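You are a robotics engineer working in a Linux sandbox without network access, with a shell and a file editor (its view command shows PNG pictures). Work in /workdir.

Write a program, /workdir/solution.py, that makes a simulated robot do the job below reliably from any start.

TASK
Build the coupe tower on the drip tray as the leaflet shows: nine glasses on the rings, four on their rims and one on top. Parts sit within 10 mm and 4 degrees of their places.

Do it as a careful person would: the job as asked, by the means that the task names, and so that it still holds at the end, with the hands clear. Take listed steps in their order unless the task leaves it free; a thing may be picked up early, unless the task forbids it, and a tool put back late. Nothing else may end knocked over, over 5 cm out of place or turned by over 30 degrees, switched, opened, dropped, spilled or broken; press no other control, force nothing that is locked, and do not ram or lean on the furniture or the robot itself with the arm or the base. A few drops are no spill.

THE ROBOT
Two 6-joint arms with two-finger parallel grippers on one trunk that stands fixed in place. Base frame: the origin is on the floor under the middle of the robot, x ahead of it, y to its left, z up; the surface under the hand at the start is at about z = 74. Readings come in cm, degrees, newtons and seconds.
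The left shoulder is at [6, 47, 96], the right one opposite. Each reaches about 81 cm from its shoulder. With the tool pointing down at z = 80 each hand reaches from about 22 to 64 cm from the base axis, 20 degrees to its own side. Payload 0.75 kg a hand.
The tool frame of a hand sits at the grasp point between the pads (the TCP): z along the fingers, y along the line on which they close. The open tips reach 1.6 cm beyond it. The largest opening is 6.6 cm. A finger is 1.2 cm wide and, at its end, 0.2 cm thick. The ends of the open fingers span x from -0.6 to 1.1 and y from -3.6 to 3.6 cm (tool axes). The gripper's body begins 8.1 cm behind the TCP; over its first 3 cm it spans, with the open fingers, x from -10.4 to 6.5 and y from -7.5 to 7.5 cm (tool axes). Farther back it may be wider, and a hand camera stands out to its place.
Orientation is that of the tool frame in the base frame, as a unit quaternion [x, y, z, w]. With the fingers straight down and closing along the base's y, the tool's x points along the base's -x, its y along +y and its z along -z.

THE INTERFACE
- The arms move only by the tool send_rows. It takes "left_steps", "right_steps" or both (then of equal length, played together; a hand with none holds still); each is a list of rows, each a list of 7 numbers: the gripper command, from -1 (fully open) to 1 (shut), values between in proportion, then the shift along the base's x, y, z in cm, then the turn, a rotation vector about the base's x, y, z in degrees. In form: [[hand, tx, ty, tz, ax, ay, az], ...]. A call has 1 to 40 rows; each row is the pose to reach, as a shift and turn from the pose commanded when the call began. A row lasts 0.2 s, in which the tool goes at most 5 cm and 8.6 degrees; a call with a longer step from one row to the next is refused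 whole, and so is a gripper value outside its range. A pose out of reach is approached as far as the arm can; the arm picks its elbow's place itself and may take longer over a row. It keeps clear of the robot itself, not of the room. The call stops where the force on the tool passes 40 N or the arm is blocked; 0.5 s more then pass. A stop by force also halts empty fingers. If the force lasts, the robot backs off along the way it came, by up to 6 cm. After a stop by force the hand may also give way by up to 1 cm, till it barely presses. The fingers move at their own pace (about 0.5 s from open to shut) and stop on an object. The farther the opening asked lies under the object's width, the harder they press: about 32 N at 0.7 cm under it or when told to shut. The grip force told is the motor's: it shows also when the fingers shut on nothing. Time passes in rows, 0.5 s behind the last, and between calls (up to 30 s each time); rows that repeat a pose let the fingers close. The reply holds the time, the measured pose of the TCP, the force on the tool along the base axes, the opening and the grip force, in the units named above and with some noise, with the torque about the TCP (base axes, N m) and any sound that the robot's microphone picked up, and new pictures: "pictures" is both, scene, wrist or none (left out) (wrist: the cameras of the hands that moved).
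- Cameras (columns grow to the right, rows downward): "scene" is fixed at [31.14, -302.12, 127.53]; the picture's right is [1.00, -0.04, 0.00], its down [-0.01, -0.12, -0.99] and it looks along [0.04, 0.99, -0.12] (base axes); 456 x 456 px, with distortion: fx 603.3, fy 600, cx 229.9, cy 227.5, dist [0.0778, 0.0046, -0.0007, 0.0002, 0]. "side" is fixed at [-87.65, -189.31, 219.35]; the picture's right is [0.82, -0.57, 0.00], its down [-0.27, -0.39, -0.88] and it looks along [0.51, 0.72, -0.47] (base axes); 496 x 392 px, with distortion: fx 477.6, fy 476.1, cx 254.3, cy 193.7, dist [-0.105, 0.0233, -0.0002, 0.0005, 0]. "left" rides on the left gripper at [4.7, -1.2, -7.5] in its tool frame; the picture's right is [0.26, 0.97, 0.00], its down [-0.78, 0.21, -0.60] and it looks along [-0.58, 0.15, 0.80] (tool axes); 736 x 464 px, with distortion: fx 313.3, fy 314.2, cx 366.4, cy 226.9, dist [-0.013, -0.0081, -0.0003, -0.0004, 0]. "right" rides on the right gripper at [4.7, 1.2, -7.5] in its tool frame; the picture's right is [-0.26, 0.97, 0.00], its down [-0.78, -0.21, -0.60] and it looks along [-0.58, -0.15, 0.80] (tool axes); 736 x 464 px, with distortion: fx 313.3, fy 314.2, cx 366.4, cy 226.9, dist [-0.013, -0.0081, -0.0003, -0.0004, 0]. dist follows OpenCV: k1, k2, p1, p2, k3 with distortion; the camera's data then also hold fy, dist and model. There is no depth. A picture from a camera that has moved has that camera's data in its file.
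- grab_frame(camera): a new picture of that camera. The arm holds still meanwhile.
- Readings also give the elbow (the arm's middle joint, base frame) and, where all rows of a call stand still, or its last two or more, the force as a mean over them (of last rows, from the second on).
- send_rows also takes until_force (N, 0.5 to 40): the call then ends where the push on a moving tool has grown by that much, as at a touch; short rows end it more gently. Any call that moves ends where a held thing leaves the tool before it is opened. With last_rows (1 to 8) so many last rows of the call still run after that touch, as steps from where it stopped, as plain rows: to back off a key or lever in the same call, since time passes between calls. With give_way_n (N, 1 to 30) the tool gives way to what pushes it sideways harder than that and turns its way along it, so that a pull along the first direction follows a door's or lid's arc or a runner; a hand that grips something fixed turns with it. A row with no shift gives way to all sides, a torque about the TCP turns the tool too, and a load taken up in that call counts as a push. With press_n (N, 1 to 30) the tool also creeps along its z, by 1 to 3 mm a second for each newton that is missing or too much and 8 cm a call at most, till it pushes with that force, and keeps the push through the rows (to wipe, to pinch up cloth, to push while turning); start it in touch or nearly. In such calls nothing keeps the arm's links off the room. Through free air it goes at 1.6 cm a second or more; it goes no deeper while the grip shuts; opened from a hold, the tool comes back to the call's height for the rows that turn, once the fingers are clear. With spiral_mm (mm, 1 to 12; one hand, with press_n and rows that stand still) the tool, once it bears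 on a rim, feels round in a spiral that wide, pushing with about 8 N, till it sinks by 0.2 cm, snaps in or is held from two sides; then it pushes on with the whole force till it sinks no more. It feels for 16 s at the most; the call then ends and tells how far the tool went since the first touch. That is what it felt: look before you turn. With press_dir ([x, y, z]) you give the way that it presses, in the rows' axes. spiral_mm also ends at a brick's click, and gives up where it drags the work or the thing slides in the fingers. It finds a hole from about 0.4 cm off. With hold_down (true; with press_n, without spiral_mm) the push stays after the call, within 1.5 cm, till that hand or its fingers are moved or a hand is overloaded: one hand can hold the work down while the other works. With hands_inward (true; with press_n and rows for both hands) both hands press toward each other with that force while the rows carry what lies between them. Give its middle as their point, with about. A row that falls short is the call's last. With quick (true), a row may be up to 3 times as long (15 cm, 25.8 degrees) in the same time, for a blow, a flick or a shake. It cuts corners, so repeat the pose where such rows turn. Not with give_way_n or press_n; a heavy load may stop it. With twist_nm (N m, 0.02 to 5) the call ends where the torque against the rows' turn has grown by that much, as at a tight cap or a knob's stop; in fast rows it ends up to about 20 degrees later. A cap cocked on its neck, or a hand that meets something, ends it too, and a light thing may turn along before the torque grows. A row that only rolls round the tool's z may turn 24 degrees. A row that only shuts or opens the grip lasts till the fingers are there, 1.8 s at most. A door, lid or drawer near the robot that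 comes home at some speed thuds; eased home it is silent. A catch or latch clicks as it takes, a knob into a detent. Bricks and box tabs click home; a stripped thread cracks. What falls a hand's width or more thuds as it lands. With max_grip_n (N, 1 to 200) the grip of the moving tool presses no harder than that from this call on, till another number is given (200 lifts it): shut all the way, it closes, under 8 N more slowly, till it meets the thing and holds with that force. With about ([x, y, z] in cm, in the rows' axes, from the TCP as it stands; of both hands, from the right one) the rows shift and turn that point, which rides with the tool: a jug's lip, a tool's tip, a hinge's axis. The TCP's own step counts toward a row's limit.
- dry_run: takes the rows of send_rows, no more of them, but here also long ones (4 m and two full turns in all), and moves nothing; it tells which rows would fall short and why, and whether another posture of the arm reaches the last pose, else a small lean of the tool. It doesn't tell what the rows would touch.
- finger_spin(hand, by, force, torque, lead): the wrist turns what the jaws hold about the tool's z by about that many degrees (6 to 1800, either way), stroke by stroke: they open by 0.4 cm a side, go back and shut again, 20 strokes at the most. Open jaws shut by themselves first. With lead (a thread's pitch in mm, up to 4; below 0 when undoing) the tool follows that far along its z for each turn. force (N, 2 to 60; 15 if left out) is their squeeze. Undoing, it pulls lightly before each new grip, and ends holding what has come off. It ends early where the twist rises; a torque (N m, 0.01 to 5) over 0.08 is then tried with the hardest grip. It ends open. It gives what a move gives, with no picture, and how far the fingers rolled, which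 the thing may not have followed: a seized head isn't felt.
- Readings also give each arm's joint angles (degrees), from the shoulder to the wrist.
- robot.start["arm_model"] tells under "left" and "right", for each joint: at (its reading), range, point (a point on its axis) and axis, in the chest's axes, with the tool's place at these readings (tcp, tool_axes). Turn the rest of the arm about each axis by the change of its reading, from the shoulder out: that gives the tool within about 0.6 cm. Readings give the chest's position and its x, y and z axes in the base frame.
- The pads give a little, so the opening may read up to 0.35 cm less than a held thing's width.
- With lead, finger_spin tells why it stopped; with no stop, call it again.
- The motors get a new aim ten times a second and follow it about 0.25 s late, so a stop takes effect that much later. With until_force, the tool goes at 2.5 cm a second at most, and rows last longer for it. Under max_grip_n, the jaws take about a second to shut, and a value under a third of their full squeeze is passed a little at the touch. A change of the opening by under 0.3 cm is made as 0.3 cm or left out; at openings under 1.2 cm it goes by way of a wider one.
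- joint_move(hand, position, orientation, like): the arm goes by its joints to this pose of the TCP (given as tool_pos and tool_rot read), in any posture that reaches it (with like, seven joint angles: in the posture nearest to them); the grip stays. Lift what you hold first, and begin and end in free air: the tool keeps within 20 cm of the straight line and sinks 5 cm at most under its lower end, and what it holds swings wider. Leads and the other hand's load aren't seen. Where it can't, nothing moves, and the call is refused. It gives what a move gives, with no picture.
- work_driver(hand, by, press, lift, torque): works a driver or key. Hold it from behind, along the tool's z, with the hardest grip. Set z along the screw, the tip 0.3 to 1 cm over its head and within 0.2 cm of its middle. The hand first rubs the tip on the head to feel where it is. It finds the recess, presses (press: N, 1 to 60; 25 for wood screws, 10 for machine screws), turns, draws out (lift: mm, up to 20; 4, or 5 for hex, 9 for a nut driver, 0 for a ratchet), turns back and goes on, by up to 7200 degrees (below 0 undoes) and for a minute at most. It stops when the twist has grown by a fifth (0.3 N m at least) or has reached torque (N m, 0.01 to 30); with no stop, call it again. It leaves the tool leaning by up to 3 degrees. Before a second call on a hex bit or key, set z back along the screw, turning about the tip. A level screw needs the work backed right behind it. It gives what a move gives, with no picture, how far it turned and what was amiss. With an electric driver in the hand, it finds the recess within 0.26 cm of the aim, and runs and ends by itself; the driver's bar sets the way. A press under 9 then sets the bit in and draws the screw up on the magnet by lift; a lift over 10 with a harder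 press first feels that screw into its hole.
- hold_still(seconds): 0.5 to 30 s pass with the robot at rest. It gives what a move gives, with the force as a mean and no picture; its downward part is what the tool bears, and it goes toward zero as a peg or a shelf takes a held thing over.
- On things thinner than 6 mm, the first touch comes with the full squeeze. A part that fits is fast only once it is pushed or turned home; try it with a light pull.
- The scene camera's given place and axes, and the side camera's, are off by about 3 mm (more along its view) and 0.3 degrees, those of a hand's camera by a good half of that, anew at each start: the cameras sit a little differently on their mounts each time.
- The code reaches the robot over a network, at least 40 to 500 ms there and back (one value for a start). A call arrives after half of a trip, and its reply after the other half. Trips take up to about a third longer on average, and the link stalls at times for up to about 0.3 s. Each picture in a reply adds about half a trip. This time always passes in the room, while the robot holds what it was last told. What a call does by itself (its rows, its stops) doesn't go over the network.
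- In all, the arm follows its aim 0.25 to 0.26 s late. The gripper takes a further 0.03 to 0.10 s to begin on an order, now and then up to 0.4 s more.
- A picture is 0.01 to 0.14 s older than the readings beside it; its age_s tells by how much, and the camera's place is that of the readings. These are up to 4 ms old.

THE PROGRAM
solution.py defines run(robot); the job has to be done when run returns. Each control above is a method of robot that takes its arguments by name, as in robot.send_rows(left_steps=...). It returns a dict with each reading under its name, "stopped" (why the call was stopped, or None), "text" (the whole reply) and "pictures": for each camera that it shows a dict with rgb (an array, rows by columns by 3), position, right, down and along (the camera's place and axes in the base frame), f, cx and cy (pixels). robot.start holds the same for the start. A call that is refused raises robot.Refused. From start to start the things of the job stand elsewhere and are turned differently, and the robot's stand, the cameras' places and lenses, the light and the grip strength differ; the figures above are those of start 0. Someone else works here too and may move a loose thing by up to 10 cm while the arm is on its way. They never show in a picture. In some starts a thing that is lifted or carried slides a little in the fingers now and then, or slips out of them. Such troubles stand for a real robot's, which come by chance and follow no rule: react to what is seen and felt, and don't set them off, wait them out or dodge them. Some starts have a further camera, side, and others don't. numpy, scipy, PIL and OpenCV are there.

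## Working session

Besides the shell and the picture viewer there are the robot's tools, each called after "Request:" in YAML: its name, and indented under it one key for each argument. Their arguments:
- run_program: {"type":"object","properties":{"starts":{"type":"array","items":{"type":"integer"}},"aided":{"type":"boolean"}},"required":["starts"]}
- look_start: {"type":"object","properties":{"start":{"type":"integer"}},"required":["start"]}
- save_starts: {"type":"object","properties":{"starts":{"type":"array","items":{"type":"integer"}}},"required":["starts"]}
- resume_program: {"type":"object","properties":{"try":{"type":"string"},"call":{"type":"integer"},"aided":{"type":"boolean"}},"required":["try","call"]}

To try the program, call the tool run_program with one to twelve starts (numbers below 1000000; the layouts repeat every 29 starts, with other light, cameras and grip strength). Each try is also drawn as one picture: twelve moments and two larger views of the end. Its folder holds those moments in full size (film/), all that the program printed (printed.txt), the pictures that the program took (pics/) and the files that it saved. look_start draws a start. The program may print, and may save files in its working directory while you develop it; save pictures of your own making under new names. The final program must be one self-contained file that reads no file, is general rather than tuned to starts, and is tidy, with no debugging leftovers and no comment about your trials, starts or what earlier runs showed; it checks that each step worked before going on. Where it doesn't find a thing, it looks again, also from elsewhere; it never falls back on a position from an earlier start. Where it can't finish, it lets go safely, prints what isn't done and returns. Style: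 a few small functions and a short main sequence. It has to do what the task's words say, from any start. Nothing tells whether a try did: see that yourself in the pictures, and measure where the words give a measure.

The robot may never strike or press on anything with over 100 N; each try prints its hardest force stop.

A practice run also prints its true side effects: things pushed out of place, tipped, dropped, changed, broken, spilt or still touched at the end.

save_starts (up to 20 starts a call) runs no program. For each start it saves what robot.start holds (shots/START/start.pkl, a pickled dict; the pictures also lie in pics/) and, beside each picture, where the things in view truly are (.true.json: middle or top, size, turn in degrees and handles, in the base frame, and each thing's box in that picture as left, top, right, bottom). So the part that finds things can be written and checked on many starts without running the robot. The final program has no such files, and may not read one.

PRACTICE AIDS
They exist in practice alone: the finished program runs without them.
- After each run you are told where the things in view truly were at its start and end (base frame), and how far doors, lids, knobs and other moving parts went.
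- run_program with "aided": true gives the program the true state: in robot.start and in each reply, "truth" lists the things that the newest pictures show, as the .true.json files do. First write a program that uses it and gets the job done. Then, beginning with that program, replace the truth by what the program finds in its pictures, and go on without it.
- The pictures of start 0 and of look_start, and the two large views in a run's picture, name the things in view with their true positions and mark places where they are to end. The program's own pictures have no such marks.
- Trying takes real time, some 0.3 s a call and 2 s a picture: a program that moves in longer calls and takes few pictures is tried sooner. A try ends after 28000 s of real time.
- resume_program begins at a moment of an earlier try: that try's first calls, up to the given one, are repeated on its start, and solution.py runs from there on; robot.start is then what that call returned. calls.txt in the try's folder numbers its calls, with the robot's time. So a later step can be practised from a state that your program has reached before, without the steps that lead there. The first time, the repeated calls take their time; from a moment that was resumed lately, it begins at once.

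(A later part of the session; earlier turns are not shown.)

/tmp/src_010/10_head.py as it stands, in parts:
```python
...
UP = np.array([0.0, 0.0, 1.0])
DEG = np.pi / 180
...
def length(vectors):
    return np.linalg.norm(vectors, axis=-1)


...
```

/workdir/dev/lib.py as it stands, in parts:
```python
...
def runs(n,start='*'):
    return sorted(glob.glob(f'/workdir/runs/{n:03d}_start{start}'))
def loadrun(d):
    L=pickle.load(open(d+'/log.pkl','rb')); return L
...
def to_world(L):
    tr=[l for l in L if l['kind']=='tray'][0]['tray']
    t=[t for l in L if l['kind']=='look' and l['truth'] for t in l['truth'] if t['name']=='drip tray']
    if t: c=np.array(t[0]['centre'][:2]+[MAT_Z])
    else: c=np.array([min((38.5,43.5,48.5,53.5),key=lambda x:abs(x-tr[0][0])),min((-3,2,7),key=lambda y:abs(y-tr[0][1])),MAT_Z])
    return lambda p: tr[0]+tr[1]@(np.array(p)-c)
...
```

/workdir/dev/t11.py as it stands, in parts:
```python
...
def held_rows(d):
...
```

Request:
run_program:
  starts: [35,40,51,12,2,1,4,5,7,8,23,25]
  aided: true

```text
start 35: the program ran to its end; ended at 896 s after 574 calls; force stops 0; side effects: none; picture: runs/011_start35/film.png
truly, at the start (base frame, cm): coupe middle [34.9, 28.0, 78.4], turned 99.0 degrees; coupe middle [56.8, 45.7, 78.4], turned 159.0 degrees; coupe middle [57.2, 25.0, 78.4], turned 90.0 degrees; coupe middle [45.6, 25.6, 78.4], turned 85.0 degrees; coupe middle [57.6, 35.1, 78.4], turned 90.0 degrees; coupe middle [77.0, 38.8, 78.4], turned -5.0 degrees; coupe middle [38.8, 45.6, 78.4], turned -87.0 degrees; coupe middle [37.0, -10.9, 78.4], turned 90.0 degrees; coupe middle [51.7, -11.7, 78.4], turned 89.0 degrees; coupe middle [54.6, -31.5, 78.4], turned -99.0 degrees; coupe middle [39.7, -20.0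, 78.4], turned 180.0 degrees; coupe middle [51.3, -21.7, 78.4], turned 90.0 degrees; coupe middle [72.2, -26.9, 78.4], turned -152.0 degrees; coupe middle [34.7, -38.0, 78.4], turned 73.0 degrees; drip tray middle [48.5, 7.0, 74.8], turned -90.0 degrees; tower leaflet middle [75.2, 8.1, 87.3], turned -94.0 degrees
truly, at the end (base frame, cm): coupe middle [48.4, 14.8, 78.9], turned 76.0 degrees; coupe middle [44.6, 11.0, 87.8], turned 130.0 degrees; coupe middle [56.6, 7.2, 78.9], turned 26.0 degrees; coupe middle [56.2, 14.9, 78.9], turned 44.0 degrees; coupe middle [40.7, 15.0, 78.9], turned 70.0 degrees; coupe middle [48.4, 6.8, 96.7], turned 1.0 degrees; coupe middle [52.6, 10.9, 87.8], turned -173.0 degrees; coupe middle [48.7, 7.2, 78.9], turned 136.0 degrees; coupe middle [48.6, -0.6, 78.9], turned 121.0 degrees; coupe middle [52.3, 3.2, 87.8], turned -41.0 degrees; coupe middle [40.4, 6.8, 78.9], turned -104.0 degrees; coupe middle [40.6, -0.5, 78.9], turned 133.0 degrees; coupe middle [56.3, -0.9, 78.9], turned -165.0 degrees; coupe middle [44.5, 3.1, 87.8], turned -166.0 degrees; absinthe glass middle [36.7, -47.5, 79.0], turned 90.0 degrees; absinthe glass middle [46.2, -47.5, 79.0], turned 90.0 degrees
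survey 12 views 14 spare
nudge 1 [-0.2   0.37 -0.03]
slid 395 [0.34 0.01 0.05]
slid 559 [-0.26 -0.44 -0.08]
unseen in hand, call 563
The tower stands.

start 40: the program ran to its end; ended at 833 s after 574 calls; force stops 0; side effects: none; picture: runs/011_start40/film.png
truly, at the start (base frame, cm): coupe middle [31.4, 20.6, 78.4], turned 78.0 degrees; coupe middle [41.0, 21.5, 78.4], turned 90.0 degrees; coupe middle [71.8, 25.4, 78.4], turned 149.0 degrees; coupe middle [34.6, 31.5, 78.4], turned 88.0 degrees; coupe middle [53.9, 28.1, 78.4], turned 65.0 degrees; coupe middle [66.8, 37.6, 78.4], turned 151.0 degrees; coupe middle [45.9, 39.4, 78.4], turned -14.0 degrees; coupe middle [30.6, -16.5, 78.4], turned 89.0 degrees; coupe middle [40.5, -16.8, 78.4], turned -5.0 degrees; coupe middle [53.3, -16.0, 78.4], turned 87.0 degrees; coupe middle [29.9, -28.3, 78.4], turned 83.0 degrees; coupe middle [46.2, -27.0, 78.4], turned 94.0 degrees; coupe middle [58.5, -36.1, 78.4], turned -130.0 degrees; coupe middle [32.5, -42.6, 78.4], turned -168.0 degrees; drip tray middle [43.5, 2.0, 74.8], turned -90.0 degrees; tower leaflet middle [73.1, -4.0, 87.3], turned -79.0 degrees
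truly, at the end (base frame, cm): coupe middle [51.4, 1.9, 78.9], turned 25.0 degrees; coupe middle [51.5, 9.9, 78.9], turned 58.0 degrees; coupe middle [35.3, 9.9, 78.9], turned 130.0 degrees; coupe middle [39.6, 6.1, 87.8], turned 51.0 degrees; coupe middle [47.3, 6.2, 87.8], turned 26.0 degrees; coupe middle [43.5, 9.7, 78.9], turned -138.0 degrees; coupe middle [43.5, 2.0, 96.7], turned -135.0 degrees; coupe middle [43.5, 1.8, 78.9], turned 140.0 degrees; coupe middle [43.4, -6.0, 78.9], turned 22.0 degrees; coupe middle [51.3, -5.9, 78.9], turned 119.0 degrees; coupe middle [35.5, -5.8, 78.9], turned 104.0 degrees; coupe middle [35.6, 2.1, 78.9], turned 153.0 degrees; coupe middle [47.3, -1.7, 87.8], turned -124.0 degrees; coupe middle [39.7, -2.1, 87.8], turned -81.0 degrees; absinthe glass middle [31.7, -52.5, 79.0], turned 90.0 degrees; absinthe glass middle [41.2, -52.5, 79.0], turned 90.0 degrees
survey 12 views 14 spare
nudge 2 [ 0.16 -0.39 -0.2 ]
The tower stands.

start 51: the program ran to its end; ended at 801 s after 572 calls; force stops 0; side effects: none; picture: runs/011_start51/film.png
truly, at the start (base frame, cm): coupe middle [38.4, 20.0, 78.4], turned 87.0 degrees; coupe middle [53.1, 20.4, 78.4], turned 79.0 degrees; coupe middle [68.6, 38.8, 78.4], turned 149.0 degrees; coupe middle [42.9, 31.3, 78.4], turned 90.0 degrees; coupe middle [54.9, 30.8, 78.4], turned 76.0 degrees; coupe middle [71.5, 18.4, 78.4], turned 4.0 degrees; coupe middle [42.5, 42.8, 78.4], turned -123.0 degrees; coupe middle [38.4, -16.7, 78.4], turned 84.0 degrees; coupe middle [51.1, -16.8, 78.4], turned 79.0 degrees; coupe middle [53.1, -43.4, 78.4], turned -163.0 degrees; coupe middle [44.4, -28.0, 78.4], turned 66.0 degrees; coupe middle [68.2, -38.8,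 78.4], turned -82.0 degrees; coupe middle [41.3, -41.9, 78.4], turned 83.0 degrees; coupe middle [55.7, -29.0, 78.4], turned 89.0 degrees; drip tray middle [53.5, 2.0, 74.8], turned -90.0 degrees
truly, at the end (base frame, cm): coupe middle [53.5, 9.9, 78.9], turned 60.0 degrees; coupe middle [45.8, 9.7, 78.9], turned 62.0 degrees; coupe middle [61.2, 9.9, 78.9], turned 130.0 degrees; coupe middle [49.5, 5.9, 87.8], turned 18.0 degrees; coupe middle [57.4, 6.1, 87.8], turned -35.0 degrees; coupe middle [61.4, 1.9, 78.9], turned -9.0 degrees; coupe middle [53.3, 1.8, 96.7], turned 151.0 degrees; coupe middle [53.4, 2.1, 78.9], turned 139.0 degrees; coupe middle [53.4, -5.7, 78.9], turned 135.0 degrees; coupe middle [49.6, -2.0, 87.8], turned -43.0 degrees; coupe middle [45.5, 1.8, 78.9], turned 145.0 degrees; coupe middle [61.3, -5.8, 78.9], turned -51.0 degrees; coupe middle [57.3, -2.2, 87.8], turned 164.0 degrees; coupe middle [45.5, -5.9, 78.9], turned 136.0 degrees; absinthe glass middle [41.7, -52.5, 79.0], turned 90.0 degrees; absinthe glass middle [51.2, -52.5, 79.0], turned 90.0 degrees
survey 12 views 14 spare
nudge 10 [-0.46 -0.1  -0.17]
The tower stands.

start 12: the program ran to its end; ended at 690 s after 595 calls; force stops 0; side effects: none; picture: runs/011_start12/film.png
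truly, at the start (base frame, cm): coupe middle [28.6, 20.7, 78.4], turned 100.0 degrees; coupe middle [47.2, 20.5, 78.4], turned 78.0 degrees; coupe middle [69.1, 34.7, 78.4], turned 70.0 degrees; coupe middle [35.1, 30.8, 78.4], turned 87.0 degrees; coupe middle [45.0, 30.6, 78.4], turned 93.0 degrees; coupe middle [56.0, 33.7, 78.4], turned 111.0 degrees; coupe middle [44.9, 40.0, 78.4], turned 89.0 degrees; coupe middle [28.2, -18.8, 78.4], turned 97.0 degrees; coupe middle [43.6, -16.7, 78.4], turned 82.0 degrees; coupe middle [37.5, -29.6, 78.4], turned -122.0 degrees; coupe middle [33.5, -43.0, 78.4], turned 150.0 degrees; coupe middle [50.9, -28.2, 78.4], turned -103.0 degrees; coupe middle [66.8, -27.8, 78.4], turned 150.0 degrees; coupe middle [56.2, -42.3, 78.4], turned -23.0 degrees; drip tray middle [43.5, 2.0, 74.8], turned -90.0 degrees; tower leaflet middle [68.7, 4.5, 87.3], turned -92.0 degrees
truly, at the end (base frame, cm): coupe middle [51.5, 9.9, 78.9], turned 87.0 degrees; coupe middle [51.5, 2.0, 78.9], turned 4.0 degrees; coupe middle [39.6, 6.1, 87.8], turned 103.0 degrees; coupe middle [35.7, 10.0, 78.9], turned 61.0 degrees; coupe middle [43.7, 9.9, 78.9], turned 60.0 degrees; coupe middle [47.6, 6.1, 87.8], turned 80.0 degrees; coupe middle [43.7, 1.9, 96.7], turned 9.0 degrees; coupe middle [43.7, -5.6, 78.9], turned 112.0 degrees; coupe middle [43.5, 2.0, 78.9], turned 143.0 degrees; coupe middle [35.5, -5.9, 78.9], turned -84.0 degrees; coupe middle [39.6, -1.8, 87.8], turned -128.0 degrees; coupe middle [35.5, 2.0, 78.9], turned -58.0 degrees; coupe middle [51.3, -5.7, 78.9], turned 98.0 degrees; coupe middle [47.5, -2.0, 87.8], turned 23.0 degrees; absinthe glass middle [41.2, -52.5, 79.0], turned 90.0 degrees; absinthe glass middle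 [31.7, -52.5, 79.0], turned 90.0 degrees
survey 12 views 14 spare
Trying again: a coupe is not where it was.
survey 12 views 13 spare
slid 347 [ 0.35 -0.04  0.08]
slid 415 [0.3  0.02 0.05]
slid 551 [0.31 0.03 0.06]
The tower stands.

start 2: the program ran to its end; ended at 768 s after 580 calls; force stops 0; side effects: none; picture: runs/011_start2/film.png
truly, at the start (base frame, cm): coupe middle [24.4, 15.6, 78.4], turned 97.0 degrees; coupe middle [36.5, 16.3, 78.4], turned 85.0 degrees; coupe middle [46.4, 15.5, 78.4], turned 90.0 degrees; coupe middle [31.5, 26.3, 78.4], turned 79.0 degrees; coupe middle [41.3, 25.7, 78.4], turned 90.0 degrees; coupe middle [52.8, 34.7, 78.4], turned 92.0 degrees; coupe middle [39.3, 36.5, 78.4], turned 10.0 degrees; coupe middle [27.4, -23.8, 78.4], turned 85.0 degrees; coupe middle [40.3, -46.6, 78.4], turned -111.0 degrees; coupe middle [43.6, -21.3, 78.4], turned 93.0 degrees; coupe middle [28.2, -33.3, 78.4], turned -179.0 degrees; coupe middle [37.8, -34.0, 78.4], turned 94.0 degrees; coupe middle [69.0, -28.8, 78.4], turned -19.0 degrees; coupe middle [26.1, -48.1, 78.4], turned 17.0 degrees; drip tray middle [38.5, -3.0, 74.8], turned -90.0 degrees; tower leaflet middle [67.2, 3.5, 87.3], turned -76.0 degrees
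truly, at the end (base frame, cm): coupe middle [38.7, -3.0, 78.9], turned 70.0 degrees; coupe middle [38.5, 4.9, 78.9], turned 73.0 degrees; coupe middle [46.4, 4.8, 78.9], turned 59.0 degrees; coupe middle [30.7, 4.9, 78.9], turned 61.0 degrees; coupe middle [30.7, -3.0, 78.9], turned 54.0 degrees; coupe middle [42.6, 0.9, 87.8], turned 89.0 degrees; coupe middle [34.8, 1.1, 87.8], turned -49.0 degrees; coupe middle [38.6, -10.9, 78.9], turned 102.0 degrees; coupe middle [34.7, -6.9, 87.8], turned -47.0 degrees; coupe middle [46.3, -3.1, 78.9], turned 147.0 degrees; coupe middle [30.6, -11.0, 78.9], turned -142.0 degrees; coupe middle [42.4, -7.0, 87.8], turned 154.0 degrees; coupe middle [46.3, -11.1, 78.9], turned -10.0 degrees; coupe middle [38.5, -3.0, 96.7], turned 143.0 degrees; absinthe glass middle [36.2, -57.5, 79.0], turned 90.0 degrees; absinthe glass middle [26.7, -57.5, 79.0], turned 90.0 degrees
survey 12 views 14 spare
nudge 1 [ 0.5   0.1  -0.05]
slid 191 [-0.35  0.1   0.28]
slid 465 [0.04 0.12 0.33]
slid 531 [0.52 0.18 0.24]
The tower stands.

start 1: the program ran to its end; ended at 757 s after 619 calls; force stops 0; side effects: none; picture: runs/011_start1/film.png
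truly, at the start (base frame, cm): coupe middle [29.9, 20.2, 78.4], turned 92.0 degrees; coupe middle [39.9, 20.8, 78.4], turned 92.0 degrees; coupe middle [51.4, 20.8, 78.4], turned 93.0 degrees; coupe middle [32.8, 34.5, 78.4], turned 86.0 degrees; coupe middle [47.5, 30.9, 78.4], turned 92.0 degrees; coupe middle [62.9, 27.2, 78.4], turned 20.0 degrees; coupe middle [49.9, 42.8, 78.4], turned 76.0 degrees; coupe middle [27.8, -16.7, 78.4], turned 89.0 degrees; coupe middle [37.3, -17.2, 78.4], turned 83.0 degrees; coupe middle [49.5, -17.7, 78.4], turned 90.0 degrees; coupe middle [29.1, -28.3, 78.4], turned 98.0 degrees; coupe middle [49.2, -28.3, 78.4], turned 94.0 degrees; coupe middle [38.7, -28.4, 78.4], turned -1.0 degrees; coupe middle [37.5, -38.8, 78.4], turned -104.0 degrees; drip tray middle [43.5, 2.0, 74.8], turned -90.0 degrees; tower leaflet middle [68.3, -9.1, 87.3], turned -91.0 degrees
truly, at the end (base frame, cm): coupe middle [51.2, 9.8, 78.9], turned 60.0 degrees; coupe middle [35.8, 9.9, 78.9], turned 62.0 degrees; coupe middle [43.5, 10.0, 78.9], turned 70.0 degrees; coupe middle [47.4, 5.8, 87.8], turned 12.0 degrees; coupe middle [39.7, 5.8, 87.8], turned 34.0 degrees; coupe middle [51.4, 2.0, 78.9], turned 40.0 degrees; coupe middle [43.4, 1.8, 96.7], turned -43.0 degrees; coupe middle [51.5, -5.7, 78.9], turned 101.0 degrees; coupe middle [43.5, 2.3, 78.9], turned 125.0 degrees; coupe middle [43.5, -5.9, 78.9], turned 109.0 degrees; coupe middle [47.3, -2.0, 87.8], turned 155.0 degrees; coupe middle [35.5, 2.2, 78.9], turned 134.0 degrees; coupe middle [35.8, -5.8, 78.9], turned 20.0 degrees; coupe middle [39.5, -1.9, 87.8], turned -44.0 degrees; absinthe glass middle [41.2, -52.5, 79.0], turned 90.0 degrees; absinthe glass middle [31.7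, -52.5, 79.0], turned 90.0 degrees
survey 12 views 14 spare
nudge 0 [ 0.33 -0.3  -0.2 ]
slid 328 [0.31 0.02 0.07]
slid 394 [0.18 0.23 0.47]
Trying again: a coupe is not where it was.
survey 12 views 5 spare
slid 606 [ 0.44 -0.03  0.01]
The tower stands.

start 4: the program ran to its end; ended at 800 s after 624 calls; force stops 0; side effects: none; picture: runs/011_start4/film.png
truly, at the start (base frame, cm): coupe middle [28.0, 20.8, 78.4], turned 95.0 degrees; coupe middle [37.7, 20.6, 78.4], turned 84.0 degrees; coupe middle [50.4, 20.8, 78.4], turned 102.0 degrees; coupe middle [30.0, 30.8, 78.4], turned 88.0 degrees; coupe middle [45.2, 31.0, 78.4], turned -92.0 degrees; coupe middle [61.5, 31.6, 78.4], turned 77.0 degrees; coupe middle [35.4, 45.5, 78.4], turned -104.0 degrees; coupe middle [31.1, -17.6, 78.4], turned 89.0 degrees; coupe middle [40.5, -16.7, 78.4], turned 92.0 degrees; coupe middle [51.1, -16.2, 78.4], turned 94.0 degrees; coupe middle [32.8, -28.6, 78.4], turned 73.0 degrees; coupe middle [61.5, -36.7, 78.4], turned 6.0 degrees; coupe middle [57.4, -26.3, 78.4], turned 97.0 degrees; coupe middle [45.2, -41.0, 78.4], turned -142.0 degrees; drip tray middle [43.5, 2.0, 74.8], turned -90.0 degrees; tower leaflet middle [69.6, 4.0, 87.3], turned -88.0 degrees
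truly, at the end (base frame, cm): coupe middle [43.5, 9.8, 78.9], turned 79.0 degrees; coupe middle [51.5, 1.9, 78.9], turned 8.0 degrees; coupe middle [51.4, 10.0, 78.9], turned 56.0 degrees; coupe middle [47.5, 6.0, 87.8], turned 20.0 degrees; coupe middle [39.7, 5.9, 87.8], turned -144.0 degrees; coupe middle [35.5, 9.9, 78.9], turned 168.0 degrees; coupe middle [43.4, 1.8, 96.7], turned 158.0 degrees; coupe middle [43.4, -5.9, 78.9], turned 98.0 degrees; coupe middle [43.6, 2.0, 78.9], turned 149.0 degrees; coupe middle [51.4, -5.7, 78.9], turned 132.0 degrees; coupe middle [35.6, -5.5, 78.9], turned 89.0 degrees; coupe middle [47.4, -1.9, 87.8], turned -38.0 degrees; coupe middle [35.6, 2.2, 78.9], turned 82.0 degrees; coupe middle [39.5, -2.1, 87.8], turned -68.0 degrees; absinthe glass middle [41.2, -52.5, 79.0], turned 90.0 degrees; absinthe glass middle [31.7, -52.5, 79.0], turned 90.0 degrees
survey 12 views 14 spare
Trying again: a coupe is not where it was.
survey 12 views 13 spare
nudge 6 [ 0.15  0.5  -0.03]
The tower stands.

start 5: the program ran to its end; ended at 904 s after 717 calls; force stops 0; side effects: none; picture: runs/011_start5/film.png
truly, at the start (base frame, cm): coupe middle [23.5, 20.6, 78.4], turned 89.0 degrees; coupe middle [34.2, 21.1, 78.4], turned 98.0 degrees; coupe middle [45.5, 21.6, 78.4], turned 87.0 degrees; coupe middle [26.7, 31.5, 78.4], turned 99.0 degrees; coupe middle [67.1, 30.5, 78.4], turned 3.0 degrees; coupe middle [51.6, 32.1, 78.4], turned 84.0 degrees; coupe middle [40.6, 32.2, 78.4], turned -120.0 degrees; coupe middle [23.5, -19.0, 78.4], turned 86.0 degrees; coupe middle [37.7, -16.6, 78.4], turned 89.0 degrees; coupe middle [44.0, -28.2, 78.4], turned -73.0 degrees; coupe middle [32.8, -30.6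, 78.4], turned -180.0 degrees; coupe middle [32.7, -42.8, 78.4], turned -4.0 degrees; coupe middle [48.4, -16.2, 78.4], turned 1.0 degrees; coupe middle [55.6, -28.8, 78.4], turned 180.0 degrees; drip tray middle [38.5, 2.0, 74.8], turned -90.0 degrees; tower leaflet middle [68.2, 2.4, 87.3], turned -76.0 degrees
truly, at the end (base frame, cm): coupe middle [46.3, 9.7, 78.9], turned 78.0 degrees; coupe middle [38.6, 9.9, 78.9], turned 72.0 degrees; coupe middle [30.7, 9.5, 78.9], turned 95.0 degrees; coupe middle [42.4, 6.0, 87.8], turned 44.0 degrees; coupe middle [46.3, 1.7, 78.9], turned 48.0 degrees; coupe middle [38.6, 1.8, 96.7], turned 38.0 degrees; coupe middle [34.6, 6.0, 87.8], turned -168.0 degrees; coupe middle [38.6, -5.6, 78.9], turned 83.0 degrees; coupe middle [38.5, 2.4, 78.9], turned 125.0 degrees; coupe middle [30.7, 2.1, 78.9], turned -38.0 degrees; coupe middle [42.4, -1.9, 87.8], turned -126.0 degrees; coupe middle [34.8, -2.0, 87.8], turned 53.0 degrees; coupe middle [46.2, -5.9, 78.9], turned 17.0 degrees; coupe middle [30.5, -5.8, 78.9], turned 100.0 degrees; absinthe glass middle [36.2, -52.5, 79.0], turned 90.0 degrees; absinthe glass middle [26.7, -52.5, 79.0], turned 90.0 degrees
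survey 12 views 14 spare
slid 128 [-0.06 -0.17  0.34]
nudge 1 [ 0.29 -0.32 -0.  ]
nudge 3 [ 0.38 -0.31  0.04]
Trying again: a coupe is not where it was.
survey 12 views 9 spare
Trying again: the left arm stopped: stopped in row 5 (left hand): the held thing left the tool; the commanded pose is now the measured one.
survey 12 views 7 spare
The tower stands.

start 7: the program ran to its end; ended at 844 s after 623 calls; force stops 0; side effects: none; picture: runs/011_start7/film.png
truly, at the start (base frame, cm): coupe middle [33.0, 42.9, 78.4], turned -14.0 degrees; coupe middle [37.2, 21.7, 78.4], turned 90.0 degrees; coupe middle [47.8, 22.4, 78.4], turned 88.0 degrees; coupe middle [26.7, 24.1, 78.4], turned 128.0 degrees; coupe middle [46.8, 44.2, 78.4], turned -77.0 degrees; coupe middle [62.1, 31.8, 78.4], turned -39.0 degrees; coupe middle [48.3, 32.2, 78.4], turned 96.0 degrees; coupe middle [25.6, -16.0, 78.4], turned 91.0 degrees; coupe middle [40.8, -21.7, 78.4], turned 97.0 degrees; coupe middle [50.4, -16.1, 78.4], turned 91.0 degrees; coupe middle [26.9, -26.6, 78.4], turned 100.0 degrees; coupe middle [49.5, -36.0, 78.4], turned 79.0 degrees; coupe middle [60.6, -35.7, 78.4], turned -71.0 degrees; coupe middle [32.2, -38.0, 78.4], turned 115.0 degrees; drip tray middle [38.5, 2.0, 74.8], turned -90.0 degrees; tower leaflet middle [66.9, 2.0, 87.3], turned -90.0 degrees
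truly, at the end (base frame, cm): coupe middle [34.7, 5.9, 87.8], turned -65.0 degrees; coupe middle [46.4, 2.1, 78.9], turned 35.0 degrees; coupe middle [46.2, 10.0, 78.9], turned 74.0 degrees; coupe middle [38.5, 10.1, 78.9], turned 103.0 degrees; coupe middle [38.7, 2.3, 96.7], turned -157.0 degrees; coupe middle [30.5, 9.8, 78.9], turned 32.0 degrees; coupe middle [42.6, 6.3, 87.8], turned 58.0 degrees; coupe middle [46.4, -5.9, 78.9], turned 104.0 degrees; coupe middle [38.6, -6.0, 78.9], turned 116.0 degrees; coupe middle [38.4, 1.9, 78.9], turned 122.0 degrees; coupe middle [30.7, 2.1, 78.9], turned 126.0 degrees; coupe middle [30.6, -6.0, 78.9], turned 83.0 degrees; coupe middle [42.3, -1.9, 87.8], turned -139.0 degrees; coupe middle [34.5, -2.0, 87.8], turned 169.0 degrees; absinthe glass middle [36.2, -52.5, 79.0], turned 90.0 degrees; absinthe glass middle [26.7, -52.5, 79.0], turned 90.0 degrees
survey 12 views 14 spare
Trying again: a coupe is not where it was.
survey 12 views 10 spare
nudge 10 [-0.34  0.25 -0.17]
The tower stands.

start 8: the program ran to its end; ended at 1074 s after 652 calls; force stops 0; side effects: none; picture: runs/011_start8/film.png
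truly, at the start (base frame, cm): coupe middle [30.5, 21.5, 78.4], turned 90.0 degrees; coupe middle [40.6, 21.2, 78.4], turned 84.0 degrees; coupe middle [51.5, 23.1, 78.4], turned -53.0 degrees; coupe middle [40.3, 32.1, 78.4], turned 86.0 degrees; coupe middle [36.1, 43.4, 78.4], turned -144.0 degrees; coupe middle [62.0, 37.0, 78.4], turned -58.0 degrees; coupe middle [46.8, 42.7, 78.4], turned -90.0 degrees; coupe middle [31.7, -17.4, 78.4], turned 93.0 degrees; coupe middle [42.0, -16.7, 78.4], turned 87.0 degrees; coupe middle [52.3, -16.7, 78.4], turned 78.0 degrees; coupe middle [36.6, -28.1, 78.4], turned 81.0 degrees; coupe middle [50.7, -36.6, 78.4], turned -75.0 degrees; coupe middle [62.7, -26.6, 78.4], turned 92.0 degrees; coupe middle [35.2, -43.0, 78.4], turned 170.0 degrees; drip tray middle [43.5, 2.0, 74.8], turned -90.0 degrees; tower leaflet middle [70.5, 5.1, 87.3], turned -88.0 degrees
truly, at the end (base frame, cm): coupe middle [51.6, 10.0, 78.9], turned 67.0 degrees; coupe middle [51.4, 2.1, 78.9], turned 12.0 degrees; coupe middle [43.8, 10.0, 78.9], turned -70.0 degrees; coupe middle [35.8, 9.8, 78.9], turned 61.0 degrees; coupe middle [43.8, 2.0, 96.7], turned 130.0 degrees; coupe middle [47.5, 5.9, 87.8], turned -4.0 degrees; coupe middle [39.8, 6.1, 87.8], turned -151.0 degrees; coupe middle [35.8, 2.2, 78.9], turned 130.0 degrees; coupe middle [43.5, -5.8, 78.9], turned 112.0 degrees; coupe middle [43.6, 2.3, 78.9], turned 133.0 degrees; coupe middle [35.7, -5.4, 78.9], turned 105.0 degrees; coupe middle [47.5, -1.9, 87.8], turned 10.0 degrees; coupe middle [51.4, -5.7, 78.9], turned 55.0 degrees; coupe middle [39.5, -1.9, 87.8], turned -109.0 degrees; absinthe glass middle [31.7, -52.5, 79.0], turned 90.0 degrees; absinthe glass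 middle [41.2, -52.5, 79.0], turned 90.0 degrees
survey 12 views 14 spare
slid 223 [ 0.11 -0.23  0.34]
nudge 0 [ 0.45 -0.07 -0.24]
slid 324 [0.13 0.34 0.61]
Trying again: a coupe is not where it was.
survey 12 views 7 spare
nudge 5 [-0.06  0.44 -0.09]
slid 473 [0.3  0.06 0.  ]
slid 539 [0.28 0.32 0.62]
slid 572 [ 0.35 -0.1   0.07]
slid 641 [-0.   -0.19  0.39]
The tower stands.

start 23: the program ran to its end; ended at 634 s after 537 calls; force stops 0; side effects: none; picture: runs/011_start23/film.png
truly, at the start (base frame, cm): coupe middle [30.9, 26.8, 78.4], turned 97.0 degrees; coupe middle [67.1, 29.8, 78.4], turned 83.0 degrees; coupe middle [50.3, 20.7, 78.4], turned 93.0 degrees; coupe middle [30.1, 44.6, 78.4], turned -154.0 degrees; coupe middle [43.9, 31.7, 78.4], turned 76.0 degrees; coupe middle [56.8, 30.7, 78.4], turned 90.0 degrees; coupe middle [57.5, 41.5, 78.4], turned 87.0 degrees; coupe middle [28.1, -16.4, 78.4], turned 87.0 degrees; coupe middle [38.0, -16.3, 78.4], turned 88.0 degrees; coupe middle [50.4, -16.5, 78.4], turned 95.0 degrees; coupe middle [36.1, -26.0, 78.4], turned 87.0 degrees; coupe middle [47.2, -26.8, 78.4], turned 96.0 degrees; coupe middle [62.8, -30.5, 78.4], turned 104.0 degrees; coupe middle [31.3, -39.6, 78.4], turned 131.0 degrees; drip tray middle [43.5, 2.0, 74.8], turned -90.0 degrees; tower leaflet middle [70.0, -0.4, 87.3], turned -95.0 degrees
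truly, at the end (base frame, cm): coupe middle [43.4, 9.8, 78.9], turned 85.0 degrees; coupe middle [51.5, 1.8, 78.9], turned 123.0 degrees; coupe middle [51.3, 10.0, 78.9], turned 57.0 degrees; coupe middle [43.4, 1.8, 96.7], turned 80.0 degrees; coupe middle [47.5, 5.9, 87.8], turned 9.0 degrees; coupe middle [35.7, 9.9, 78.9], turned 104.0 degrees; coupe middle [39.5, 5.8, 87.8], turned 108.0 degrees; coupe middle [43.7, 2.0, 78.9], turned 134.0 degrees; coupe middle [51.5, -6.0, 78.9], turned 134.0 degrees; coupe middle [43.5, -6.0, 78.9], turned 113.0 degrees; coupe middle [35.5, -5.9, 78.9], turned 111.0 degrees; coupe middle [47.6, -2.1, 87.8], turned -172.0 degrees; coupe middle [35.5, 2.1, 78.9], turned 69.0 degrees; coupe middle [39.6, -2.0, 87.8], turned -150.0 degrees; absinthe glass middle [31.7, -52.5, 79.0], turned 90.0 degrees; absinthe glass middle [41.2, -52.5, 79.0], turned 90.0 degrees
survey 12 views 14 spare
The tower stands.

start 25: the program ran to its end; ended at 648 s after 549 calls; force stops 0; side effects: none; picture: runs/011_start25/film.png
truly, at the start (base frame, cm): coupe middle [28.0, 26.0, 78.4], turned 103.0 degrees; coupe middle [47.5, 45.7, 78.4], turned -107.0 degrees; coupe middle [39.6, 25.7, 78.4], turned 89.0 degrees; coupe middle [30.5, 37.0, 78.4], turned 88.0 degrees; coupe middle [41.3, 35.7, 78.4], turned 90.0 degrees; coupe middle [58.2, 39.3, 78.4], turned 79.0 degrees; coupe middle [33.3, 46.6, 78.4], turned -173.0 degrees; coupe middle [26.0, -11.4, 78.4], turned 92.0 degrees; coupe middle [35.6, -11.4, 78.4], turned 85.0 degrees; coupe middle [46.4, -10.9, 78.4], turned 88.0 degrees; coupe middle [32.0, -21.9, 78.4], turned 90.0 degrees; coupe middle [41.9, -25.4, 78.4], turned 82.0 degrees;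 coupe middle [53.3, -25.0, 78.4], turned 123.0 degrees; coupe middle [29.6, -35.7, 78.4], turned 23.0 degrees; drip tray middle [38.5, 7.0, 74.8], turned -90.0 degrees; tower leaflet middle [65.0, 8.0, 87.3], turned -88.0 degrees
truly, at the end (base frame, cm): coupe middle [46.5, 14.7, 78.9], turned 94.0 degrees; coupe middle [34.6, 10.8, 87.8], turned -121.0 degrees; coupe middle [46.4, 7.0, 78.9], turned 60.0 degrees; coupe middle [30.6, 14.5, 78.9], turned 52.0 degrees; coupe middle [38.5, 14.7, 78.9], turned 47.0 degrees; coupe middle [42.4, 10.8, 87.8], turned 119.0 degrees; coupe middle [38.5, 6.8, 96.7], turned 100.0 degrees; coupe middle [38.5, -0.9, 78.9], turned 103.0 degrees; coupe middle [38.7, 7.1, 78.9], turned 156.0 degrees; coupe middle [46.4, -1.1, 78.9], turned 129.0 degrees; coupe middle [30.6, 7.1, 78.9], turned 147.0 degrees; coupe middle [30.5, -1.1, 78.9], turned 110.0 degrees; coupe middle [42.4, 2.8, 87.8], turned 148.0 degrees; coupe middle [34.7, 2.9, 87.8], turned 95.0 degrees; absinthe glass middle [36.2, -47.5, 79.0], turned 90.0 degrees; absinthe glass middle [26.7, -47.5, 79.0], turned 90.0 degrees
survey 12 views 14 spare
The tower stands.
```

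```bash
cd /workdir; cp -r src /tmp/src_011; cd dev; cat > t15.py <<'EOF'
from lib import *
import sys
L=loadrun(runs(int(sys.argv[1]),sys.argv[2])[0]); W=to_world(L); a,b=int(sys.argv[3]),int(sys.argv[4])
p=None
for i,l in enumerate(L):
    if l['kind']=='plan': p=l
    n=l.get('n',None)
    if n is not None: cur=n
    if not a<=cur<=b: continue
    if l['kind']=='plan': print('plan',l['step'],l['arm'],l['rim'],'yaw',round(l['yaw']/DEG),'lean',round(np.arcsin(-l['grip'][1][0,2])/DEG))
    if l['kind']=='move': print(' move',n,round(l['clock'],1),l['by'][:2],l['tool'][0],'err',l['err'],l['width'],l['stopped'] or '')
    if l['kind']=='fingers': print(' fingers',n,round(l['clock'],1),l['width'],l['tool'][0])
    if l['kind']=='look' and l['by'][0] in('pick_up','measure_grip'):
        pos,ax=l['tool']; t=min([t for t in l['truth'] if t['name']=='coupe'],key=lambda t:length(W(t['centre'])-pos+UP*4))
        print('   look',i,l['by'][0],'truth',W(t['centre']),t['tilt'],'in tool',ax.T@(W(t['centre'])-pos))
    if l['kind']=='held':
        off,g=l['grip']; print('      believed centre in tool',g.T@(-off-UP*4.45),'axis',g.T@UP,l['found'])
    if l['kind']=='inspect': print('inspect',l['step'],l['ok'])
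EOF
python3 - <<'EOF'
from lib import *
L=loadrun(runs(11,'5')[0])
print([l['n'] for l in L if l['kind']=='move' and l['stopped']])
EOF
```

```text
[]
```

```bash
cd /workdir/dev; grep -n "joint_move" ../runs/011_start5/calls.txt | cut -c1-200; python3 t15.py 11 5 335 400 | cut -c1-220
```

```text
1:1 0.9 s joint_move
4:4 4.5 s joint_move
440:440 558.5 s joint_move
 move 335 435.9 ['look_at', 'survey'] [ 57.18  30.88 103.61] err [-0.08 -0.25 -0.07] 2.31 
 move 337 437.9 ['look_at', 'survey'] [ 53.03  44.13 103.33] err [-0.32  0.05 -0.35] 2.31 
 move 339 439.9 ['look_at', 'survey'] [ 39.67  42.25 103.88] err [ 0.37 -0.12  0.2 ] 2.31 
 move 341 441.9 ['look_at', 'survey'] [ 25.2   42.85 104.17] err [-0.07  0.21  0.5 ] 2.31 
 move 343 444.1 ['park', 'survey'] [ 40.57  39.23 108.45] err [ 0.07 -0.2  -0.6 ] 2.31 
 move 344 446.0 ['look_at', 'survey'] [ 27.87 -23.76 103.78] err [ 0.04 -0.46 -0.09] 2.33 
 move 346 448.3 ['look_at', 'survey'] [ 43.02 -22.05 103.44] err [-0.38  0.31 -0.43] 2.33 
 move 348 450.1 ['look_at', 'survey'] [ 53.25 -27.   104.91] err [0.3  0.07 0.11] 2.33 
 move 350 452.0 ['look_at', 'survey'] [ 53.25 -38.6  103.75] err [ 0.03 -0.01 -0.13] 2.33 
 move 352 454.2 ['look_at', 'survey'] [ 39.21 -37.15 103.76] err [ 0.01 -0.09 -0.11] 2.33 
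 move 354 456.2 ['look_at', 'survey'] [ 25.12 -37.71 104.22] err [-0.13 -0.03  0.35] 2.33 
 move 356 458.1 ['park', 'survey'] [ 35.15 -38.2  109.08] err [-0.17 -0.02  0.06] 2.33 
plan 5 right [ 32.38 -15.61  82.6 ] yaw 50 lean 0
 fingers 357 459.4 2.33 [ 35.18 -38.2  109.11]
 move 358 462.1 ['pick_up', 'bring'] [ 28.02 -11.59  96.16] err [-0.19  0.25 -0.51] 2.33 
 move 359 463.5 ['line', 'pick_up'] [ 28.29 -12.04  91.6 ] err [ 0.08 -0.19  0.07] 2.33 
   look 416 pick_up truth [ 32.44 -15.53  78.4 ] 0 in tool [ 0.02 -2.04 14.09]
 move 361 465.4 ['line', 'pick_up'] [ 29.17 -12.64  87.08] err [ 0.07 -0.08  0.14] 2.33 
   look 418 pick_up truth [ 32.44 -15.53  78.4 ] 0 in tool [ 0.06 -2.11  9.46]
 move 363 467.1 ['line', 'pick_up'] [ 29.47 -12.91  85.12] err [ 0.04 -0.04 -0.05] 2.33 
   look 420 pick_up truth [ 32.44 -15.53  78.4 ] 0 in tool [ 0.12 -2.17  7.47]
 move 365 468.7 ['line', 'pick_up'] [ 29.7  -13.06  83.69] err [ 0.    0.01 -0.04] 2.33 
 move 366 469.8 ['line', 'pick_up'] [ 29.88 -13.11  83.  ] err [ 0.05  0.07 -0.05] 2.33 
   look 423 pick_up truth [ 32.44 -15.53  78.4 ] 0 in tool [ 0.17 -2.25  5.31]
 fingers 368 471.6 0.38 [ 29.97 -13.09  82.98]
 move 369 472.9 ['line', 'carry'] [ 29.76 -13.18  84.72] err [-0.21 -0.09 -0.26] 0.38 
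   look 426 measure_grip truth [ 32.23 -15.72  80.2 ] 0 in tool [ 0.25 -2.21  5.25]
      believed centre in tool [ 0.33 -2.24  5.29] axis [-0.   -0.24 -0.97] True
 move 371 475.3 ['line', 'carry'] [ 30.04 -12.99  94.6 ] err [ 0.16  0.12 -0.31] 0.38 
   look 429 measure_grip truth [ 32.55 -15.34  90.  ] 1 in tool [ 0.24 -2.21  5.26]
      believed centre in tool [ 0.34 -2.24  5.29] axis [-0.   -0.24 -0.97] True
 move 373 478.4 ['carry', 'bring'] [35.46 -3.48 86.59] err [-0.18 -0.17  0.07] 0.38 
   look 432 measure_grip truth [38.07 -5.82 82.  ] 1 in tool [ 0.18 -2.27  5.29]
      believed centre in tool [ 0.33 -2.22  5.31] axis [-0.   -0.24 -0.97] True
 move 375 480.4 ['line', 'lower'] [36.2  -2.85 84.57] err [-0.03 -0.03 -0.17] 0.38 
   look 435 measure_grip truth [38.82 -5.17 80.  ] 1 in tool [ 0.24 -2.3   5.25]
      believed centre in tool [ 0.34 -2.23  5.3 ] axis [-0.   -0.23 -0.97] True
 move 377 481.9 ['line', 'lower'] [36.46 -2.54 83.75] err [ 0.02  0.09 -0.18] 0.38 
   look 438 measure_grip truth [39.04 -4.89 79.2 ] 1 in tool [ 0.25 -2.25  5.23]
      believed centre in tool [ 0.33 -2.24  5.29] axis [-0.   -0.23 -0.97] True
 move 379 483.4 ['line', 'lower'] [36.6  -2.42 83.54] err [0.05 0.12 0.12] 0.38 
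   look 441 measure_grip truth [39.16 -4.7  79.  ] 1 in tool [ 0.25 -2.22  5.2 ]
      believed centre in tool [ 0.34 -2.24  5.29] axis [-0.   -0.23 -0.97] True
 fingers 381 485.2 2.28 [36.64 -2.52 83.4 ]
 move 382 486.5 ['line', 'let_go'] [36.62 -2.36 84.16] err [ 0.17  0.02 -0.21] 2.28 
 move 383 488.1 ['line', 'let_go'] [36.06 -1.98 86.23] err [ 0.    0.11 -0.08] 2.28 
 move 384 489.8 ['line', 'let_go'] [34.93 -1.16 92.34] err [0.03 0.08 0.2 ] 2.28 
 move 385 491.3 ['look_at', 'inspect'] [37.25 -6.21 98.28] err [0.13 0.19 0.4 ] 2.28 
 move 387 493.4 ['look_at', 'inspect'] [35.3   4.44 98.61] err [-0.27 -0.22 -0.73] 2.28 
 move 389 495.1 ['look_at', 'inspect'] [41.38  2.66 99.7 ] err [ 0.05 -0.07 -0.22] 2.28 
 move 391 498.9 ['park', 'inspect'] [ 35.18 -38.38 110.02] err [-0.14 -0.2   1.  ] 2.28 
inspect 5 True
plan 6 right [ 42.8  -27.72  82.84] yaw 28 lean 0
 fingers 392 500.2 2.28 [ 35.14 -38.42 110.  ]
 move 393 502.4 ['pick_up', 'bring'] [ 39.15 -23.16  96.02] err [-0.05  0.11 -0.66] 2.28 
 move 394 503.9 ['line', 'pick_up'] [ 40.31 -22.86  91.44] err [-0.07 -0.21 -0.33] 2.28 
   look 459 pick_up truth [ 42.88 -27.54  78.4 ] 0 in tool [-0.14 -2.   13.92]
 move 396 505.8 ['line', 'pick_up'] [ 41.04 -23.4   87.15] err [0.09 0.2  0.16] 2.28 
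   look 461 pick_up truth [ 42.88 -27.54  78.4 ] 0 in tool [ 0.28 -2.22  9.58]
 move 398 507.8 ['line', 'pick_up'] [ 41.14 -24.01  85.21] err [-0.04 -0.01 -0.01] 2.28 
   look 463 pick_up truth [ 42.88 -27.54  78.4 ] 0 in tool [ 0.12 -2.16  7.54]
 move 400 509.4 ['line', 'pick_up'] [ 41.2  -24.44  83.76] err [-0.14 -0.13  0.01] 2.28 
```

```bash
cd /workdir/dev; python3 t15.py 11 5 425 450 | cut -c1-220; python3 - <<'EOF'
from lib import *
L=loadrun(runs(11,'5')[0]); W=to_world(L)
print([W(t['centre']).round(1).tolist()+[t['tilt']] for l in L if l['kind']=='look' and 447<l['n']<460 for t in l['truth'] if t['name']=='coupe' and t['centre'][1]>18])
EOF
sed -n 434,446p ../runs/011_start5/calls.txt
```

```text
 fingers 425 541.3 2.31 [ 40.92  39.17 108.41]
 move 426 543.5 ['pick_up', 'bring'] [38.56 20.99 97.06] err [-0.38  0.09  0.38] 2.31 
 move 427 545.4 ['line', 'pick_up'] [45.41 17.34 91.52] err [ 0.06  0.25 -0.2 ] 2.31 
   look 500 pick_up truth [48.05 22.02 78.4 ] 0 in tool [ 0.12  1.97 14.04]
 move 429 547.2 ['line', 'pick_up'] [46.04 17.87 86.88] err [ 0.08 -0.24 -0.1 ] 2.31 
   look 502 pick_up truth [48.05 22.02 78.4 ] 0 in tool [0.4  2.31 9.36]
 move 431 548.9 ['line', 'pick_up'] [46.15 18.66 85.02] err [-0.05  0.18 -0.19] 2.31 
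   look 504 pick_up truth [48.05 22.02 78.4 ] 0 in tool [0.06 2.12 7.28]
 move 433 550.5 ['line', 'pick_up'] [46.33 18.84 83.39] err [-0.03  0.05 -0.32] 2.31 
 move 434 551.6 ['line', 'pick_up'] [46.48 18.84 83.09] err [ 0.03 -0.09  0.05] 2.31 
   look 507 pick_up truth [48.05 22.02 78.4 ] 0 in tool [0.32 2.23 5.47]
 fingers 436 553.4 0.34 [46.47 18.89 83.04]
 move 437 555.1 ['line', 'carry'] [46.49 18.82 84.27] err [ 0.02 -0.06 -0.76] 0.34 
   look 510 measure_grip truth [48.04 21.82 79.7 ] 1 in tool [0.27 2.11 5.37]
      believed centre in tool [0.22 2.16 5.35] axis [ 0.01  0.24 -0.97] True
 move 440 558.5 ['line', 'carry'] [46.69 18.98 91.76] err [ 0.17  0.05 -3.21] 0.0 
 move 441 561.2 ['park', 'bring'] [ 40.4   40.07 109.51] err [-0.1   0.65  0.46] 0.0 
 move 442 563.9 ['look_at', 'inspect'] [30.01 12.73 97.4 ] err [-0.49 -0.25 -0.27] 0.0 
 move 444 565.9 ['look_at', 'inspect'] [29.96  5.05 97.66] err [-0.13 -0.23 -0.02] 0.0 
 move 446 567.8 ['look_at', 'inspect'] [35.2  -0.5  98.63] err [-0.25  0.05  0.02] 0.0 
 move 448 569.4 ['look_at', 'inspect'] [39.9   1.74 98.96] err [-0.15 -0.07 -0.79] 0.0 
 move 450 572.5 ['look_at', 'inspect'] [32.66 13.94 98.01] err [0.33 0.11 0.34] 0.0 
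[[45.7, 18.7, 78.4, 0], [30.0, 33.3, 78.4, 0], [54.9, 32.0, 78.4, 0], [44.0, 33.0, 78.4, 0], [45.7, 18.7, 78.4, 0], [30.0, 33.3, 78.4, 0], [54.9, 32.0, 78.4, 0], [44.0, 33.0, 78.4, 0], [45.7, 18.7, 78.4, 0], [30.0, 33.3, 78.4, 0], [54.9, 32.0, 78.4, 0], [44.0, 33.0, 78.4, 0], [45.7, 18.7, 78.4, 0], [30.0, 33.3, 78.4, 0], [54.9, 32.0, 78.4, 0], [44.0, 33.0, 78.4, 0], [45.7, 18.7, 78.4, 0], [30.0, 33.3, 78.4, 0], [54.9, 32.0, 78.4, 0], [44.0, 33.0, 78.4, 0]]
434 551.6 s send_rows
435 551.7 s grab_frame
436 553.4 s send_rows
437 555.1 s send_rows
438 555.3 s grab_frame
439 557.6 s send_rows
440 558.5 s joint_move
441 561.2 s send_rows
442 563.9 s send_rows
443 564.1 s grab_frame
444 565.9 s send_rows
445 566.0 s grab_frame
446 567.8 s send_rows
```

```bash
cd /workdir/dev; cat > t16.py <<'EOF'
# true slides in hand: change of the true centre in the tool frame between successive looks
from t11 import *
for r in map(int,sys.argv[1:]):
  for d in runs(r):
    L,out=held_rows(d); e=np.array([o['err'] for o in out if length(o['err'])<2]); print(d[-12:],'err mean',e.mean(0),'std',e.std(0),'max',length(e).max().round(2))
    for a,b in zip(out,out[1:]):
        if b['k']==0: continue
        dd=b['tool']-a['tool']
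        if length(dd)>0.3 or length(b['err'])>0.4 or abs(b['tilt']-b['ttilt'])>3: print('   step',b['step'],'k',b['k'],'n',b['n'],b['arm'][0],round(b['lean']),'slide',dd,'to',b['tool'],'tilt',a['ttilt'],'->',b['ttilt'],'believed',round(b['tilt'],1),'err',b['err'],a['width'],b['width'],b['found'])
EOF
python3 t16.py 11
```

```text
s/011_start1 err mean [-0.05  0.01 -0.01] std [0.07 0.07 0.06] max 0.26
   step 8 k 2 n 394 r 0 slide [-0.01  0.01  0.68] to [ 0.37 -2.28  6.01] tilt 1 -> 1 believed 1.8 err [-0.23  0.06  0.09] 0.2 0.2 True
/011_start12 err mean [-0.02 -0.02 -0.05] std [0.06 0.06 0.06] max 0.24
s/011_start2 err mean [ 0.01  0.02 -0.04] std [0.09 0.09 0.09] max 0.46
   step 1 k 1 n 125 l 0 slide [0.   0.05 0.33] to [0.3  2.3  5.52] tilt 0 -> 2 believed 0.7 err [-0.02 -0.31  0.09] 0.22 0.22 True
   step 2 k 1 n 189 r -44 slide [-0.09 -0.09  0.03] to [ 3.07 -2.29  3.77] tilt 7 -> 1 believed 0.1 err [ 0.26  0.09 -0.3 ] 0.43 0.43 True
   step 10 k 2 n 465 r 0 slide [0.04 0.1  0.54] to [ 0.25 -2.18  5.8 ] tilt 1 -> 2 believed 1.2 err [-0.08  0.02  0.09] 0.22 0.22 True
   step 12 k 2 n 531 r 0 slide [0.22 0.08 0.48] to [ 0.28 -2.16  5.68] tilt 1 -> 3 believed 3.7 err [-0.14 -0.01  0.06] 0.28 0.22 True
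/011_start23 err mean [ 0.02  0.01 -0.05] std [0.06 0.06 0.04] max 0.2
/011_start25 err mean [-0.    0.01 -0.06] std [0.05 0.04 0.06] max 0.21
/011_start35 err mean [ 0.04 -0.01 -0.07] std [0.09 0.09 0.07] max 0.53
s/011_start4 err mean [ 0.05 -0.   -0.09] std [0.06 0.05 0.06] max 0.24
/011_start40 err mean [-0.04 -0.   -0.03] std [0.06 0.08 0.06] max 0.22
s/011_start5 err mean [-0.01 -0.02 -0.04] std [0.11 0.06 0.09] max 0.33
   step 1 k 2 n 128 l 0 slide [ 0.03 -0.01  0.53] to [0.25 2.18 5.8 ] tilt 1 -> 2 believed 1.1 err [-0.1  -0.07  0.04] 0.21 0.21 True
   step 4 k 2 n 289 l 0 slide [ 0.02 -0.    0.39] to [0.26 2.2  5.66] tilt 1 -> 1 believed 0.9 err [-0.16  0.05  0.  ] 0.21 0.21 True
/011_start51 err mean [-0.   -0.   -0.05] std [0.07 0.06 0.07] max 0.33
s/011_start7 err mean [ 0.03 -0.   -0.07] std [0.07 0.06 0.08] max 0.42
s/011_start8 err mean [-0.04 -0.03 -0.04] std [0.09 0.07 0.08] max 0.4
   step 4 k 1 n 223 l 0 slide [-0.05 -0.05  0.55] to [0.16 2.24 5.95] tilt 0 -> 1 believed 1.2 err [-0.17 -0.21  0.15] 0.59 0.21 True
   step 4 k 3 n 227 l 0 slide [0.   0.01 0.02] to [0.09 2.29 6.02] tilt 0 -> 0 believed 0.1 err [-0.32 -0.14  0.19] 0.21 0.21 True
   step 6 k 1 n 324 r 0 slide [-0.02  0.07  0.81] to [ 0.17 -2.13  6.06] tilt 1 -> 2 believed 1.4 err [-0.14  0.04  0.05] 0.21 0.22 True
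   step 10 k 2 n 539 r 0 slide [0.07 0.06 0.79] to [ 0.38 -2.18  6.06] tilt 1 -> 3 believed 2.6 err [-0.09 -0.15  0.05] 0.22 0.21 True
   step 13 k 3 n 641 l -12 slide [ 0.15 -0.04  0.46] to [1.16 2.3  5.7 ] tilt 1 -> 1 believed 1.2 err [-0.18  0.07  0.04] 0.21 0.21 True
```

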